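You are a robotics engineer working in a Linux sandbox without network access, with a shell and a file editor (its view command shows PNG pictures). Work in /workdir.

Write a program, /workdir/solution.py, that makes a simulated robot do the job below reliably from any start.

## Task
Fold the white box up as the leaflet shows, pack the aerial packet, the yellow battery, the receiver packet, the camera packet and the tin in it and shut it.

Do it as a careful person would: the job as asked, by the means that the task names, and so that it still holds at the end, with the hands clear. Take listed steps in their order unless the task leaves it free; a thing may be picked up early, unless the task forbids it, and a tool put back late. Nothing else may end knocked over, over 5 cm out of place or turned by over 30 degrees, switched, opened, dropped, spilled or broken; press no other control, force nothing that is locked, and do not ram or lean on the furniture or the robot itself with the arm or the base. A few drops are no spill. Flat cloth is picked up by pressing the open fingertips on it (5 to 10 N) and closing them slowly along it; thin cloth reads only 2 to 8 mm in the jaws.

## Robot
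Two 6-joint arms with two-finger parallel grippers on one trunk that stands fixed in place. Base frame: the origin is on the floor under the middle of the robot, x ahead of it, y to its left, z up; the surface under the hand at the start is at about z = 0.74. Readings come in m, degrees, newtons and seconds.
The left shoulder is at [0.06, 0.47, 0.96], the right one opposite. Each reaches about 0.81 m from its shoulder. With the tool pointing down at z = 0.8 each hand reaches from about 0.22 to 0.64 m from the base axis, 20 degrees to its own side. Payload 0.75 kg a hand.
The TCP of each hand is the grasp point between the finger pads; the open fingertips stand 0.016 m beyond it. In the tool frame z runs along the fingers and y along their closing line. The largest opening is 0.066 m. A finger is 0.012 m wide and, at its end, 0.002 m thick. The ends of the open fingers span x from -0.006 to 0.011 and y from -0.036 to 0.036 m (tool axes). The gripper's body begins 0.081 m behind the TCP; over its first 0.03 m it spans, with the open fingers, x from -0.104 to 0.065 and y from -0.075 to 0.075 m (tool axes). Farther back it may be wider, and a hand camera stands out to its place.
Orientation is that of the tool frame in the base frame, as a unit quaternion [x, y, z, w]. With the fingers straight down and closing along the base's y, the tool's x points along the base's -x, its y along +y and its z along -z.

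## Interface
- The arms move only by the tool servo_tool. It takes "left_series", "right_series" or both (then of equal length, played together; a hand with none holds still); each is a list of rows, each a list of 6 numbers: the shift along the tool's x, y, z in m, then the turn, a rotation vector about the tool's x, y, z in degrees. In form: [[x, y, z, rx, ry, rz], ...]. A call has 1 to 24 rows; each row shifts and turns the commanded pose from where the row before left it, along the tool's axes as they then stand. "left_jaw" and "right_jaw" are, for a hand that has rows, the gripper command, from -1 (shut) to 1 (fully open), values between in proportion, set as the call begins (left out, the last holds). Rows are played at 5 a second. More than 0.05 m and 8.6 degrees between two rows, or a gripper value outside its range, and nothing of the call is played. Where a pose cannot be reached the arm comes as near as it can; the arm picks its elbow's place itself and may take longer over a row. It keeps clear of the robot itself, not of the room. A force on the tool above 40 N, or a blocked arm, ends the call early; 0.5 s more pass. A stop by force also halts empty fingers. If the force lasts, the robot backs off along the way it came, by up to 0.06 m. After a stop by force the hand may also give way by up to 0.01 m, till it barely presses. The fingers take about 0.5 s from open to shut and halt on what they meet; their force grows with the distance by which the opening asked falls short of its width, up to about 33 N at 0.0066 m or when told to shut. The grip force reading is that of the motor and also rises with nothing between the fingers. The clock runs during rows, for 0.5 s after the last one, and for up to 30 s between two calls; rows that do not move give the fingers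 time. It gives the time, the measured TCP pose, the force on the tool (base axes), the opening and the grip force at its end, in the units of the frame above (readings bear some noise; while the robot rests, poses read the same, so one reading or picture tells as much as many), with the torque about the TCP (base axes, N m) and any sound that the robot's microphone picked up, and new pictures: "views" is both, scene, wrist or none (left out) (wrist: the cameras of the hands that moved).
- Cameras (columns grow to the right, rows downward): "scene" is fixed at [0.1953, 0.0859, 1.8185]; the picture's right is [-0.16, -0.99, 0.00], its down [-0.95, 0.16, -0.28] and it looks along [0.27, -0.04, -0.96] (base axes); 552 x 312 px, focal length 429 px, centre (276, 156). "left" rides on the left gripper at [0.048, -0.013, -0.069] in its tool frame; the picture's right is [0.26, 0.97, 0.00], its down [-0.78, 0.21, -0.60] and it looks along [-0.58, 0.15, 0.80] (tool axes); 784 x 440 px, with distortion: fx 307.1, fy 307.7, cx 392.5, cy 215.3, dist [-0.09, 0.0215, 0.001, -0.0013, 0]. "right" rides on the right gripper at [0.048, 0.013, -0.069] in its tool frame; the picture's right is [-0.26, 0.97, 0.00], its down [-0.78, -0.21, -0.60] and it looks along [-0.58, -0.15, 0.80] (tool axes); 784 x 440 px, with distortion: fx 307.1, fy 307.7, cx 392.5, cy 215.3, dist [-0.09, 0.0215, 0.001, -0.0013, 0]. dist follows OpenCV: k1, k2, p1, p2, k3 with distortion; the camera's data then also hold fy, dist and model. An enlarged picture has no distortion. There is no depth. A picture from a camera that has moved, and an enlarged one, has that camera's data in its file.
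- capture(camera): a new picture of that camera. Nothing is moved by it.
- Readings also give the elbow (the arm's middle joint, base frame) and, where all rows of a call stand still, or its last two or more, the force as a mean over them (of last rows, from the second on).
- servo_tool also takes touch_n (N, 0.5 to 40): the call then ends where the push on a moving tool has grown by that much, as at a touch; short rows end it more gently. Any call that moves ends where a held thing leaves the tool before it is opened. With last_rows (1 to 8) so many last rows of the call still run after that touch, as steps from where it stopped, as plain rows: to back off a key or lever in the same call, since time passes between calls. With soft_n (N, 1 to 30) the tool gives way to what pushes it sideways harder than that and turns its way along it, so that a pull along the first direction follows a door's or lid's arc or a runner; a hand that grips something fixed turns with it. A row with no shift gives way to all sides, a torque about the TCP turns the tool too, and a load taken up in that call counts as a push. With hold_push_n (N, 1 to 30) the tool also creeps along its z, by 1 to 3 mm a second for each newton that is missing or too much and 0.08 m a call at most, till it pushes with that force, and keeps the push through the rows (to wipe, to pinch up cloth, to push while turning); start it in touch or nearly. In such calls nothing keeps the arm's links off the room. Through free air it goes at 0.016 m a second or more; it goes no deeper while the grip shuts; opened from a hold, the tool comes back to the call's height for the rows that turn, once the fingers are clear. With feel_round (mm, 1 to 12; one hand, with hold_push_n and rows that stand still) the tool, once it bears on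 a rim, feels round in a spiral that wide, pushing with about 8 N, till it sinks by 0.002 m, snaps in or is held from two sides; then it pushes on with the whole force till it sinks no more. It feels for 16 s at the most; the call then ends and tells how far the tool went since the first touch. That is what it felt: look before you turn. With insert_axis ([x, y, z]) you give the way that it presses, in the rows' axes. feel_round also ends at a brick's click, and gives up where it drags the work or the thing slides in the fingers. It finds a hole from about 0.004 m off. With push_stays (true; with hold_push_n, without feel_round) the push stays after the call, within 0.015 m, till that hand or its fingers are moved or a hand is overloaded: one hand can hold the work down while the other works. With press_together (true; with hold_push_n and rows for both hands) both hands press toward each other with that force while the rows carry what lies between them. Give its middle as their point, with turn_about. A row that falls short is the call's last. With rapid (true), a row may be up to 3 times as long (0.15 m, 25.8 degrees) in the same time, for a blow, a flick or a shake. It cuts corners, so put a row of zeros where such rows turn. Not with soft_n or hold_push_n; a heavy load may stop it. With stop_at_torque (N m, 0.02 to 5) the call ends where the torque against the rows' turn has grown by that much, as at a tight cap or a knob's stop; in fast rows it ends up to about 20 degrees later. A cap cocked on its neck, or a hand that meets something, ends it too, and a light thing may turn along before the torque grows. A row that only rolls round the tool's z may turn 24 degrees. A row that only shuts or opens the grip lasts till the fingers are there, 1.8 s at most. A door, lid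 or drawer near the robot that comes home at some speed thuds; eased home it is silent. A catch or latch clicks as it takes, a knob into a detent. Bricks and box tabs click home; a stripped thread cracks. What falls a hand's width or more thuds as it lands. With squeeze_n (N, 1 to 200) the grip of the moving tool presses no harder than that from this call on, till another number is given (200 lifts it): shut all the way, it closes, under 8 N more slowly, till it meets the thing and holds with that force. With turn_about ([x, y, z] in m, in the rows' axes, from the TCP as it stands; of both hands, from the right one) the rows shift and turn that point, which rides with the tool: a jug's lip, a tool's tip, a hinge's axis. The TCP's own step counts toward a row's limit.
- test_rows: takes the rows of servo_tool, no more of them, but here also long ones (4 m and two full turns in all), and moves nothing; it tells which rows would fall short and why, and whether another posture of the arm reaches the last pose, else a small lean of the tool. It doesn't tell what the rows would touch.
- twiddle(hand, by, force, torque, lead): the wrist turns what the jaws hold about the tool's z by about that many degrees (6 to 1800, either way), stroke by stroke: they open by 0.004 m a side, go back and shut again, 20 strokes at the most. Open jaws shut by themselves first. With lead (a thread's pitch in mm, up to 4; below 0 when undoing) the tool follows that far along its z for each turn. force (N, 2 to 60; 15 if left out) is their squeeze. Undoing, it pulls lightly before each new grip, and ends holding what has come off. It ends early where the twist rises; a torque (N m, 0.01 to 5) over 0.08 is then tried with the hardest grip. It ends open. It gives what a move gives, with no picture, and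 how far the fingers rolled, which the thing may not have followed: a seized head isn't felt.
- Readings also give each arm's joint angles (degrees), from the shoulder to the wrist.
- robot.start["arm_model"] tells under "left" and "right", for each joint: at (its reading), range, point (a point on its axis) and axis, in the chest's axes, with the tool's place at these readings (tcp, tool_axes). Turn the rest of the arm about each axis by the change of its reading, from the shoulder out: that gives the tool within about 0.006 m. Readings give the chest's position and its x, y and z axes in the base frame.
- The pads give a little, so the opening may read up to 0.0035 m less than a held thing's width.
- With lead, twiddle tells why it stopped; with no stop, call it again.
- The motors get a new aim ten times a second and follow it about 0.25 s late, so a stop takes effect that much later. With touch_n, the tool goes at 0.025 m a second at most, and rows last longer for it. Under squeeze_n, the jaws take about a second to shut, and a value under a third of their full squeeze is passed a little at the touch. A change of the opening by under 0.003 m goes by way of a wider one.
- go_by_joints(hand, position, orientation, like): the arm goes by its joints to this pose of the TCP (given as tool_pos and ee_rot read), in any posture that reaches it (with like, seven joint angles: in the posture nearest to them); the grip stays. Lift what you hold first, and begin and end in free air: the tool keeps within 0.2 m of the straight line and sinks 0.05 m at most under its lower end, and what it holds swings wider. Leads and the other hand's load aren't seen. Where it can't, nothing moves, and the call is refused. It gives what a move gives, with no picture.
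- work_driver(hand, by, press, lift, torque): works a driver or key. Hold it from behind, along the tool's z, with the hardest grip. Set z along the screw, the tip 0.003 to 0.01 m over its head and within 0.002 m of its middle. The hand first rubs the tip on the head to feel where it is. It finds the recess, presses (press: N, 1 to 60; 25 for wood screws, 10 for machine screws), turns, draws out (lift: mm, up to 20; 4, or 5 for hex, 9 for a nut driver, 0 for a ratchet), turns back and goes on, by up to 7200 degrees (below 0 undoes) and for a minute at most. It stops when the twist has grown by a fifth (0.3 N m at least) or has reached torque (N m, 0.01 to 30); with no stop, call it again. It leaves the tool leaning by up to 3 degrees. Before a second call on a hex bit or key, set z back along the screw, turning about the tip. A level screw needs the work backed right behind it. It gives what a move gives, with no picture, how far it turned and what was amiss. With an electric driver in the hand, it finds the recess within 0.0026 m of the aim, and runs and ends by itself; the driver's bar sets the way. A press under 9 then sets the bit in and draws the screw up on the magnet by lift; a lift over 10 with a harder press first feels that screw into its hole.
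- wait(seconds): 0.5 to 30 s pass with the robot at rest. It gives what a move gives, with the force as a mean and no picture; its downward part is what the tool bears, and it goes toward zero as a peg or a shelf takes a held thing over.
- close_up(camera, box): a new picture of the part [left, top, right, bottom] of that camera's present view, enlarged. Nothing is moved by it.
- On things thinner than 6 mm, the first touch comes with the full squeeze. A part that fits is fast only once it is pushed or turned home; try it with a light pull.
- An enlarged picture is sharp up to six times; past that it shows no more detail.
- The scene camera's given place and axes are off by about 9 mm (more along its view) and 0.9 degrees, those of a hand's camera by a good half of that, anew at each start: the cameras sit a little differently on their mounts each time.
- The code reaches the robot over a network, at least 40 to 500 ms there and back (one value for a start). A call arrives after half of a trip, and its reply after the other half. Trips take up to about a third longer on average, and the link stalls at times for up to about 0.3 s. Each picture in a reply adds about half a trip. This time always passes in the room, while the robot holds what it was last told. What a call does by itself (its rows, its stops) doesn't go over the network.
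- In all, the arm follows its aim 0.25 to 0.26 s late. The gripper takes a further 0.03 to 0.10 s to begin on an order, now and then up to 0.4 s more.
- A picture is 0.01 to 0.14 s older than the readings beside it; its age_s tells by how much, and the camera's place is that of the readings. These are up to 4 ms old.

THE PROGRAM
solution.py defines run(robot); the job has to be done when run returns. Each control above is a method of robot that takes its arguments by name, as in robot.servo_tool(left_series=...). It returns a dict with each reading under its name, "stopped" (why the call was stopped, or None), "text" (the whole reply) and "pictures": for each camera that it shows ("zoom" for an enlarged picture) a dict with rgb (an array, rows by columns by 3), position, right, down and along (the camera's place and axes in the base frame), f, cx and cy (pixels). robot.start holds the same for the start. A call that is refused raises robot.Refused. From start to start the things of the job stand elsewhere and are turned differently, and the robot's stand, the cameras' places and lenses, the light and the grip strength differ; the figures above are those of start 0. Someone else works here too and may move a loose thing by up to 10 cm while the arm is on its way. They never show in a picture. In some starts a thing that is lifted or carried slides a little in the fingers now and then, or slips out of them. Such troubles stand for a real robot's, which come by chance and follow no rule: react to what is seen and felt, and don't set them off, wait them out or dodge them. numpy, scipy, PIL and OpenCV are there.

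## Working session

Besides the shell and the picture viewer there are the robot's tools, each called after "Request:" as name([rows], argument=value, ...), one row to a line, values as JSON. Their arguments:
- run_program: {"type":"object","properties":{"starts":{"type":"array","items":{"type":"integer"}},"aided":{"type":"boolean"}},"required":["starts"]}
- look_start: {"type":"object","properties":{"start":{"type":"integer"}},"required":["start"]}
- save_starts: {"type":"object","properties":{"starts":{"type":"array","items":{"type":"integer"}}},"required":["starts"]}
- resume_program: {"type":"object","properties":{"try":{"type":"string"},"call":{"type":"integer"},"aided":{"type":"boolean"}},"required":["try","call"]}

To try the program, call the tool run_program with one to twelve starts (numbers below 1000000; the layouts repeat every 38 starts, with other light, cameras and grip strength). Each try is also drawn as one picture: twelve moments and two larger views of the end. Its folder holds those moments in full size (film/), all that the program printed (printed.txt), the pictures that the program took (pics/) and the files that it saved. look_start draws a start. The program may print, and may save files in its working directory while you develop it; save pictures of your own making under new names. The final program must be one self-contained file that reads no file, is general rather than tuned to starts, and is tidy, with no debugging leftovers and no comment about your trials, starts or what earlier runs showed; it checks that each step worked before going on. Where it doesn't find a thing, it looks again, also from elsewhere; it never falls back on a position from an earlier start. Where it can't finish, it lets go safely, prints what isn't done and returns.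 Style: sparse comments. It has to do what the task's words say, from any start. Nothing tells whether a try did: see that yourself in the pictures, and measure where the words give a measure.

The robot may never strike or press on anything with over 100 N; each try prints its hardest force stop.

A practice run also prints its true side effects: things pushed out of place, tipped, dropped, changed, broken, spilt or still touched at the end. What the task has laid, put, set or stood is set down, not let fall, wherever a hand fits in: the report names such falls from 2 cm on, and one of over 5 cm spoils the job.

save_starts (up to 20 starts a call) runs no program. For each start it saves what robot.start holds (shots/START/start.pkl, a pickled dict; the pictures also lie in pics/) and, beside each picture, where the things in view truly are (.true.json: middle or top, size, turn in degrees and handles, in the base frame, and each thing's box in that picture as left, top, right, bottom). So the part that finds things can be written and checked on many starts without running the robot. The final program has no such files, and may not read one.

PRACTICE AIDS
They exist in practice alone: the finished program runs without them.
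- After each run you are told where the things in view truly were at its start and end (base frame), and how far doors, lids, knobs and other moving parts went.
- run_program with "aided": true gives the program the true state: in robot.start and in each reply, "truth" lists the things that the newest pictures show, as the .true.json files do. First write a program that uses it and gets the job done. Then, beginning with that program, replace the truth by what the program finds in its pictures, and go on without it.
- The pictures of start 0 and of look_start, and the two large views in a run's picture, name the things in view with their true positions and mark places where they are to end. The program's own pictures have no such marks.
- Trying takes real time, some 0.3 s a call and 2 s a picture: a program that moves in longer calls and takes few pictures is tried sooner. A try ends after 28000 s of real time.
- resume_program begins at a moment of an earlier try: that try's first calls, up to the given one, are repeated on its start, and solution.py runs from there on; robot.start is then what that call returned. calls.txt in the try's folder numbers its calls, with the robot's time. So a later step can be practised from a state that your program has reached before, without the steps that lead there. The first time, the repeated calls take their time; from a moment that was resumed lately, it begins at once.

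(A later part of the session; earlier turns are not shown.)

View /workdir/v/a.png

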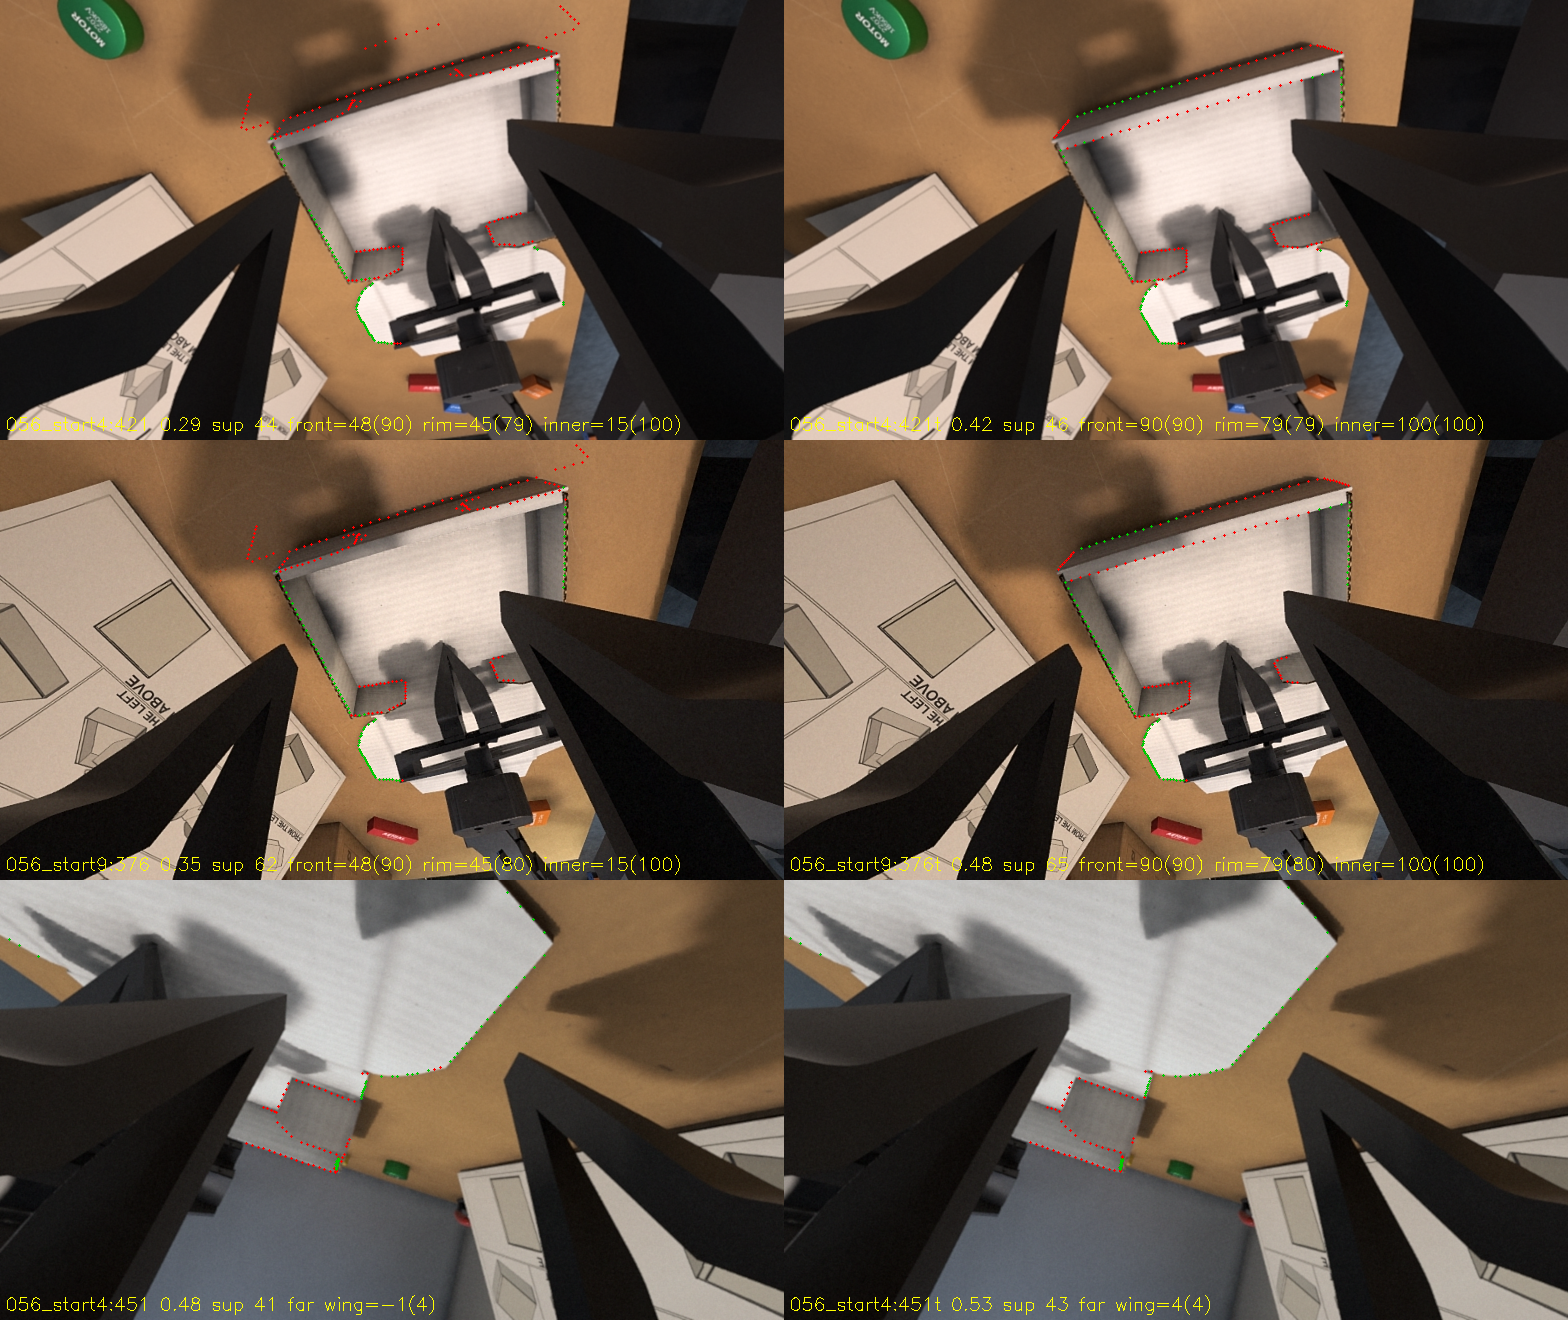

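```bash
cd /workdir && ls && wc -l core.py box.py eye.py hand.py fold.py pack.py main.py dev.py cfg.py mock.py && cat mk.sh cfg.py
```

```text
__pycache__
box.py
cal
cfg.py
ck
core.py
cs.py
dev.py
extra.json
eye.py
fold.py
go.sh
hand.py
lg.sh
main.py
mk.sh
mock.py
mont.py
off.py
old
pack.py
pics
pr.sh
runs
shots
solution.py
start0
t3.py
t4.py
t5.py
t6.py
v
   335 core.py
    53 box.py
   500 eye.py
   299 hand.py
   345 fold.py
   229 pack.py
    90 main.py
   130 dev.py
     1 cfg.py
   101 mock.py
  2083 total
#!/bin/bash
# joins the modules (and any further files) into solution.py
cd /workdir
cat core.py box.py eye.py hand.py fold.py pack.py main.py "$@" | grep -v -E '^from (core|box|eye|hand|fold|pack|main|dev) import' > solution.py; python3 -m py_compile solution.py
CFG.update(stop=None,true_angles=True)
```

```bash
cd /workdir && cat core.py box.py
```

```text
import itertools
import math
import numpy as np
import cv2
from scipy.optimize import least_squares
from scipy.spatial.transform import Rotation

TABLE = 0.74
SIGN = {'left': -1.0, 'right': 1.0}
SHOULDER = {'left': np.array([0.06, 0.47, 0.96]), 'right': np.array([0.06, -0.47, 0.96])}
LIMITS = np.array([[-175, 175], [-104, 70], [2, 178], [-175, 175], [-105, 126], [-175, 175]], float)
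UPPER, FORE, WRIST = np.array([0.0595, 0.0, 0.3]), 0.3, 0.1997
TIP = np.array([0.003, 0.0, 0.016])
OPEN = 66


class Trouble(Exception):
    pass


# ---------------------------------------------------------------- geometry

def sin(a):
    return math.sin(math.radians(a))


def cos(a):
    return math.cos(math.radians(a))


def ry(a):
    return np.array([[cos(a), 0, sin(a)], [0, 1, 0], [-sin(a), 0, cos(a)]])


def rz(a):
    return np.array([[cos(a), -sin(a), 0], [sin(a), cos(a), 0], [0, 0, 1]])


def rexp(v):
    return cv2.Rodrigues(np.asarray(v, float))[0]


def rlog(R):
    return Rotation.from_matrix(R).as_rotvec()


def unit(v):
    v = np.asarray(v, float)
    return v / np.linalg.norm(v)


def wrap(a):
    return (a + 180) % 360 - 180


def azimuth(v):
    return math.degrees(math.atan2(v[1], v[0]))


def frame(z, x):
    z = unit(z)
    x = unit(x - z * np.dot(x, z))
    return np.column_stack([x, np.cross(z, x), z])


def pointing(toward, tilt):
    """A tool that points down and, by tilt, toward an azimuth; it closes across that, with its camera below."""
    return rz(toward) @ ry(180 - tilt)


def links(side, q):
    s = SIGN[side]
    R = rz(s * q[0]) @ ry(q[1])
    elbow = SHOULDER[side] + R @ UPPER
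    R = R @ ry(q[2])
    wrist = elbow + FORE * R[:, 2]
    R = R @ rz(s * q[3]) @ ry(q[4]) @ rz(s * q[5])
    return elbow, wrist, wrist + WRIST * R[:, 2], R


def forward(side, q):
    return links(side, q)[2:]


def inverse(side, pose, near=None):
    p, R = pose[:2]
    s = SIGN[side]
    w = p - WRIST * R[:, 2] - SHOULDER[side]
    a, off = math.hypot(UPPER[0], UPPER[2]), math.atan2(UPPER[0], UPPER[2])
    d = np.linalg.norm(w)
    if d > a + FORE - 0.002 or d < 0.1:
        return None
    q0 = math.degrees(math.atan2(w[1], w[0]))
    q1 = math.degrees(math.atan2(math.hypot(w[0], w[1]), w[2]) - math.acos((d * d + a * a - FORE ** 2) / (2 * a * d)) - off)
    q2 = math.degrees(math.acos((d * d - a * a - FORE ** 2) / (2 * a * FORE)) + off)
    M = (rz(q0) @ ry(q1 + q2)).T @ R
    q3 = math.degrees(math.atan2(M[1, 2], M[0, 2]))
    q4 = math.degrees(math.acos(min(1.0, max(-1.0, M[2, 2]))))
    q5 = math.degrees(math.atan2(M[2, 1], -M[2, 0]))
    q = np.array([s * q0, q1, q2, s * q3, q4, s * q5])
    if near is None:
        return q
    both = [q, q * [1, 1, 1, 1, -1, 1] + [0, 0, 0, 180, 0, 180]]
    both = [near + wrap(c - near) for c in both]
    return min(both, key=lambda c: abs(c - near)[3:].sum())


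def jacobian(side, q):
    p, R = forward(side, q)
    J = np.zeros((6, 6))
    for i, e in enumerate(np.eye(6)):
        p1, R1 = forward(side, q + 0.01 * e)
        J[:, i] = np.r_[p1 - p, rlog(R1 @ R.T)] / math.radians(0.01)
    return J


def blend(a, b, t):
    return a[0] + t * (b[0] - a[0]), a[1] @ rexp(t * rlog(a[1].T @ b[1]))


def gap(a, b):
    return np.linalg.norm(a[0] - b[0]), math.degrees(np.linalg.norm(rlog(a[1].T @ b[1])))


def hull(side, pose, width):
    """Balls (x, y, z, radius) that cover a hand and its forearm."""
    balls = [(0, y, -0.098, 0.03) for y in (-0.046, 0, 0.046)]
    balls += [(-0.076, 0, -0.105, 0.033), (-0.04, 0, -0.11, 0.026), (0.05, 0.013 * SIGN[side], -0.075, 0.018),
              (0, 0, -0.14, 0.042), (0, 0, -0.2, 0.05)]
    for s in (-1, 1):
        balls += [(0.002, s * (width / 2 + y), z, r) for y, z, r in
                  ((0.001, 0.011, 0.006), (0.002, -0.002, 0.008), (0.004, -0.02, 0.011), (0.007, -0.045, 0.016), (0.009, -0.07, 0.021))]
    balls = np.array(balls)
    balls[:, :3] = balls[:, :3] @ pose[1].T + pose[0]
    q = inverse(side, pose)
    if q is None:
        return balls
    elbow, wrist = links(side, q)[:2]
    return np.vstack([balls] + [np.r_[wrist + t * (elbow - wrist), 0.045] for t in (0.2, 0.4, 0.6)])


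def clearance(a, b):
    return (np.linalg.norm(a[:, None, :3] - b[None, :, :3], axis=2) - a[:, None, 3] - b[None, :, 3]).min()


# ---------------------------------------------------------------- arms

REST = {side: (np.array([0.36, -0.27 * s, 0.95]), np.diag([-1.0, 1, -1])) for side, s in SIGN.items()}


class Arm:
    """One arm: its readings, its commanded pose and a model of the give and play in its joints."""

    STIFFNESS = np.array([140.0, 265.0, 230.0, 40.0, 54.0, 20.0])
    FRICTION = np.array([0.5, 4.0, 1.8, 0.15, 0.2, 0.2])

    def __init__(self, side, reading):
        self.side = side
        self.offset, self.heading = np.zeros(6), np.zeros(6)
        self.read(reading)
        self.halt()

    def read(self, r):
        s = self.side
        self.told = np.array(r[s + '_tool_pos']), Rotation.from_quat(r[s + '_ee_rot']).as_matrix()
        self.joints = np.delete(np.array(r[s + '_joint angles'], float), 2)
        self.force, self.moment = np.array(r[s + '_ft_force']), np.array(r[s + '_moment'])
        self.width = r[s + '_width']

    @property
    def q(self):
        return self.joints + self.offset

    @property
    def pose(self):
        return forward(self.side, self.q)

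    def halt(self):
        self.command, self.goal, self.load = self.told, self.pose, np.zeros(3)

    def correct(self, offset):
        """Takes on new joint offsets; the goal stays the place that the arm was sent to."""
        q = inverse(self.side, self.goal, self.q)
        self.goal = forward(self.side, (self.q if q is None else q) + offset - self.offset)
        self.offset = offset

    def levers(self, q, point=TIP):
        """The joints' torques for each newton at a point of the tool."""
        J = jacobian(self.side, q)
        return J[:3].T + np.cross(J[3:].T, forward(self.side, q)[1] @ point)

    def feel(self, point=TIP):
        """The force on a point of the tool, trusting most the joints that have least friction."""
        torques = jacobian(self.side, self.joints).T @ np.r_[self.force, self.moment]
        return np.linalg.lstsq(self.levers(self.joints, point) / self.FRICTION[:, None], torques / self.FRICTION, rcond=None)[0]

    def lag(self, q, heading):
        """Where the joints come to rest relative to their command."""
        elbow, wrist, tcp, _ = links(self.side, q)
        out = rz(SIGN[self.side] * q[0])[:, 0]
        r1, r2, r3 = (elbow - SHOULDER[self.side]) @ out, (wrist - elbow) @ out, (tcp - wrist) @ out
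        load1, load2 = 2.07 * r1 + 1.26 * r2 + 0.44 * r3, 1.26 * r2 + 0.44 * r3
        rising = np.array([-0.13, 0.6 * load1 - 0.3, -0.2, 0, -0.2, 0])
        falling = np.array([0.2, 3.2 * load1 - 0.3, 0.15 + 1.5 * load2, 0, 0.2, 0])
        lag = np.where(heading > 0, rising, np.where(heading < 0, falling, (rising + falling) / 2))
        if abs(q[4]) < 10:
            lag[4] = 0
        return lag

    def aim(self, q, heading, load=None):
        give = 0 if load is None else np.degrees(self.levers(q) @ load / self.STIFFNESS)
        return forward(self.side, q - self.offset - self.lag(q, heading) + give)

    def anchor(self):
        """After a move through free air the readings tell where the command stands."""
        self.command = self.aim(self.q, self.heading)

    def commands(self, steps):
        """For each wanted pose and push: a command that takes up the play (or None), and the command that gets there."""
        last = inverse(self.side, self.goal, self.q)
        last = self.q if last is None else last
        out, q = [], last if self.load.any() else self.q
        for p, R, load in steps:
            want = inverse(self.side, (p, R), last)
            if want is None:
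                raise Trouble('a pose is out of reach')
            moves = abs(want - q) > 0.08
            heading = np.where(moves, np.sign(want - q), self.heading)
            turned = (heading != self.heading)[1:3].any()
            out.append((self.aim(last, heading, self.load) if turned else None, self.aim(want, heading, load)))
            q, last, self.heading, self.load = np.where(moves, want, q), want, heading, load
        return out


class Rig:
    """Both arms behind one move call."""

    def __init__(self, robot):
        self.robot = robot
        self.arms = {s: Arm(s, robot.start) for s in SIGN}
        self.clicks = 0

    def take(self, reply):
        for arm in self.arms.values():
            arm.read(reply)
        self.clicks += sum(line.count('click') for line in reply['text'].split('\n') if 'heard' in line)
        return reply

    def halt(self):
        for arm in self.arms.values():
            arm.halt()

    def wait(self, seconds):
        self.take(self.robot.wait(seconds=seconds))

    def jump(self, arm, pose):
        q = inverse(arm.side, pose)
        if q is None:
            raise Trouble('a pose is out of reach')
        aim = arm.aim(q, np.zeros(6))
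        try:
            reply = self.take(self.robot.go_by_joints(hand=arm.side, position=aim[0].tolist(), like=np.insert(q, 2, 0).tolist(),
                                                      orientation=Rotation.from_matrix(aim[1]).as_quat().tolist()))
        except self.robot.Refused as refusal:
            raise Trouble(refusal) from None
        if reply['stopped']:
            self.halt()
            raise Trouble(reply['stopped'])
        arm.command, arm.goal, arm.heading, arm.load = aim, pose[:2], np.zeros(6), np.zeros(3)

    def room(self, arm, poses):
        """The least distance from the other hand on a way by joints through these poses."""
        other = next(a for a in self.arms.values() if a is not arm)
        still = hull(other.side, other.pose, other.width)
        stops = [arm.q] + [inverse(arm.side, pose) for pose in poses]
        if any(q is None for q in stops):
            return -1
        return min(clearance(hull(arm.side, forward(arm.side, q), arm.width), still)
                   for a, b in zip(stops, stops[1:]) for q in np.linspace(a, b, 12))

    def travel(self, arm, pose):
        """Goes through free air to a pose, round the other hand if need be."""
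        aside = np.array([0, -0.13 * SIGN[arm.side], 0.03])
        out, back = (arm.goal[0] + aside, arm.goal[1]), (pose[0] + aside, pose[1])
        ways = [[pose], [out, back, pose], [out, REST[arm.side], back, pose], [REST[arm.side], pose]]
        enough = min(0.025, self.room(arm, [arm.pose]), -1 if inverse(arm.side, pose) is None else self.apart(arm, pose)) - 0.003
        for stop in next((w for w in ways if self.room(arm, w) >= enough), max(ways, key=lambda w: self.room(arm, w))):
            self.jump(arm, stop)

    def apart(self, arm, pose):
        other = next(a for a in self.arms.values() if a is not arm)
        return clearance(hull(arm.side, pose, arm.width), hull(other.side, other.pose, other.width))

    def move(self, paths, step=0.035, turn=7.0, jaws=None, rest=0, free=True, **options):
        """Leads each arm through its poses, which may end with a force to exert. Returns why it was stopped, or None."""
        paths = {a: [(*p, np.zeros(3))[:3] for p in (path if isinstance(path, list) else [path])] for a, path in paths.items()}
        fine = {a: [] for a in paths}
        at = {a: (*a.goal, a.load) for a in paths}
        for k in range(max(len(p) for p in paths.values())):
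            to = {a: p[min(k, len(p) - 1)] for a, p in paths.items()}
            sizes = [np.r_[gap(at[a], to[a]), np.linalg.norm(to[a][2] - at[a][2])] / (step, turn, 5) for a in paths]
            n = max(1, math.ceil(np.max(sizes) - 1e-6))
            for a in paths:
                fine[a] += [(*blend(at[a], to[a], t), (1 - t) * at[a][2] + t * to[a][2]) for t in np.arange(1, n + 1) / n]
            at = to
        planned = {a: a.commands(fine[a]) for a in paths}
        series = {a: [a.command] for a in paths}
        for k in range(len(next(iter(fine.values())))):
            if any(planned[a][k][0] is not None for a in paths):
                self.extend(series, {a: planned[a][k][0] or series[a][-1] for a in paths})
            self.extend(series, {a: planned[a][k][1] for a in paths})
        rows = {a: [[float(v) for v in np.r_[u[1].T @ (w[0] - u[0]), np.degrees(rlog(u[1].T @ w[1]))]]
                    for u, w in zip(s, s[1:])] + [[0.0] * 6] * rest for a, s in series.items()}
        for a, width in (jaws or {}).items():
            options[a.side + '_jaw'] = float(np.clip(2 * width / OPEN - 1, -1, 1))
        for i in range(0, len(next(iter(rows.values()))), 24):
            chunk = {a.side + '_series': r[i:i + 24] for a, r in rows.items()}
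            reply = self.take(self.robot.servo_tool(**chunk, **options))
            short = 'out of reach' in reply['text']
            if reply['stopped'] or short:
                for a in self.arms.values() if reply['stopped'] else paths:
                    a.halt()
                return reply['stopped'] or [line for line in reply['text'].split('\n') if 'out of reach' in line][0]
        for a in paths:
            a.command, a.goal = series[a][-1], at[a][:2]
            if free and not a.load.any():
                a.anchor()
        return None

    @staticmethod
    def extend(series, to):
        n = max(1, *(math.ceil(max(np.divide(gap(s[-1], to[a]), (0.049, 8.4)))) for a, s in series.items()))
        for a, s in series.items():
            last = s[-1]
            s += [blend(last, to[a], (i + 1) / n) for i in range(n)]
from core import *

# ---------------------------------------------------------------- the box
# Its frame: origin under the middle of the floor, y toward the lid, z up; millimetres.

CARD = 3.0
X, Y, Z = np.eye(3)


def both(half):
    return half + [(-x, y) for x, y in half[::-1]]


def blank():
    """Each panel: its parent, a point of its crease, its outward direction and its outline in the flat."""
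    panels = {
        'floor': (None, None, None, both([(101.5, -81.7), (101.5, 81.6)])),
        'front': ('floor', (0, -81.7), -Y, both([(103.1, -81.7), (103.1, -129.6)])),
        'rim': ('front', (0, -129.6), -Y, both([(99, -129.6), (98.6, -136.5)])),
        'inner': ('rim', (0, -136.5), -Y, both([(98.6, -136.5), (96, -182.7), (73.4, -182.7), (71.5, -185.6),
                                                (40.5, -185.6), (38.7, -182.7)])),
        'back': ('floor', (0, 81.6), Y, both([(101.9, 81.6), (101.9, 129.6)])),
        'lid': ('back', (0, 129.6), Y, both([(97.9, 129.6), (97.9, 282.6)])),
        'flap': ('lid', (0, 282.6), Y, both([(92.7, 282.6), (80.8, 322.8)]))}
    for s, name in ((-1, 'near'), (1, 'far')):
        for part, parent, crease, out, outline in (
                ('side', 'floor', (101.5, 0), s * X, [(101.5, -78.3), (149.7, -78.3), (149.7, 78.3), (101.5, 78.3)]),
                ('front ear', name + ' side', (0, -78.3), -Y,
                 [(105.1, -78.3), (105.1, -138.4), (138, -138.4), (147.8, -118.5), (147.8, -78.3)]),
                ('back ear', name + ' side', (0, 78.3), Y,
                 [(105.1, 78.3), (105.1, 133.7), (138, 133.7), (147.8, 113.6), (147.8, 78.3)]),
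                ('wing', 'lid', (97.1, 0), s * X, [(97.1, 136.6), (105.6, 138), (113.1, 142.6), (120.8, 151.2),
                                                  (129.1, 164.1), (137.4, 180.1), (137.4, 260.8), (97.1, 276.6)])):
            panels[name + ' ' + part] = (parent, (s * crease[0], crease[1]), out, [(s * x, y) for x, y in outline])
    return panels


PANELS = blank()


def spin(axis, angle):
    return rexp(unit(axis) * math.radians(angle))


def panel_frame(name, angles):
    """Turn and shift that take a panel from the flat blank to its folded place."""
    parent, crease, out, _ = PANELS[name]
    if parent is None:
        return np.eye(3), np.zeros(3)
    R, p = panel_frame(parent, angles)
    Q = spin(np.cross(out, Z), angles[name])
    pivot = np.array([*crease, CARD / 2])
    return R @ Q, p + R @ (pivot - Q @ pivot)
```

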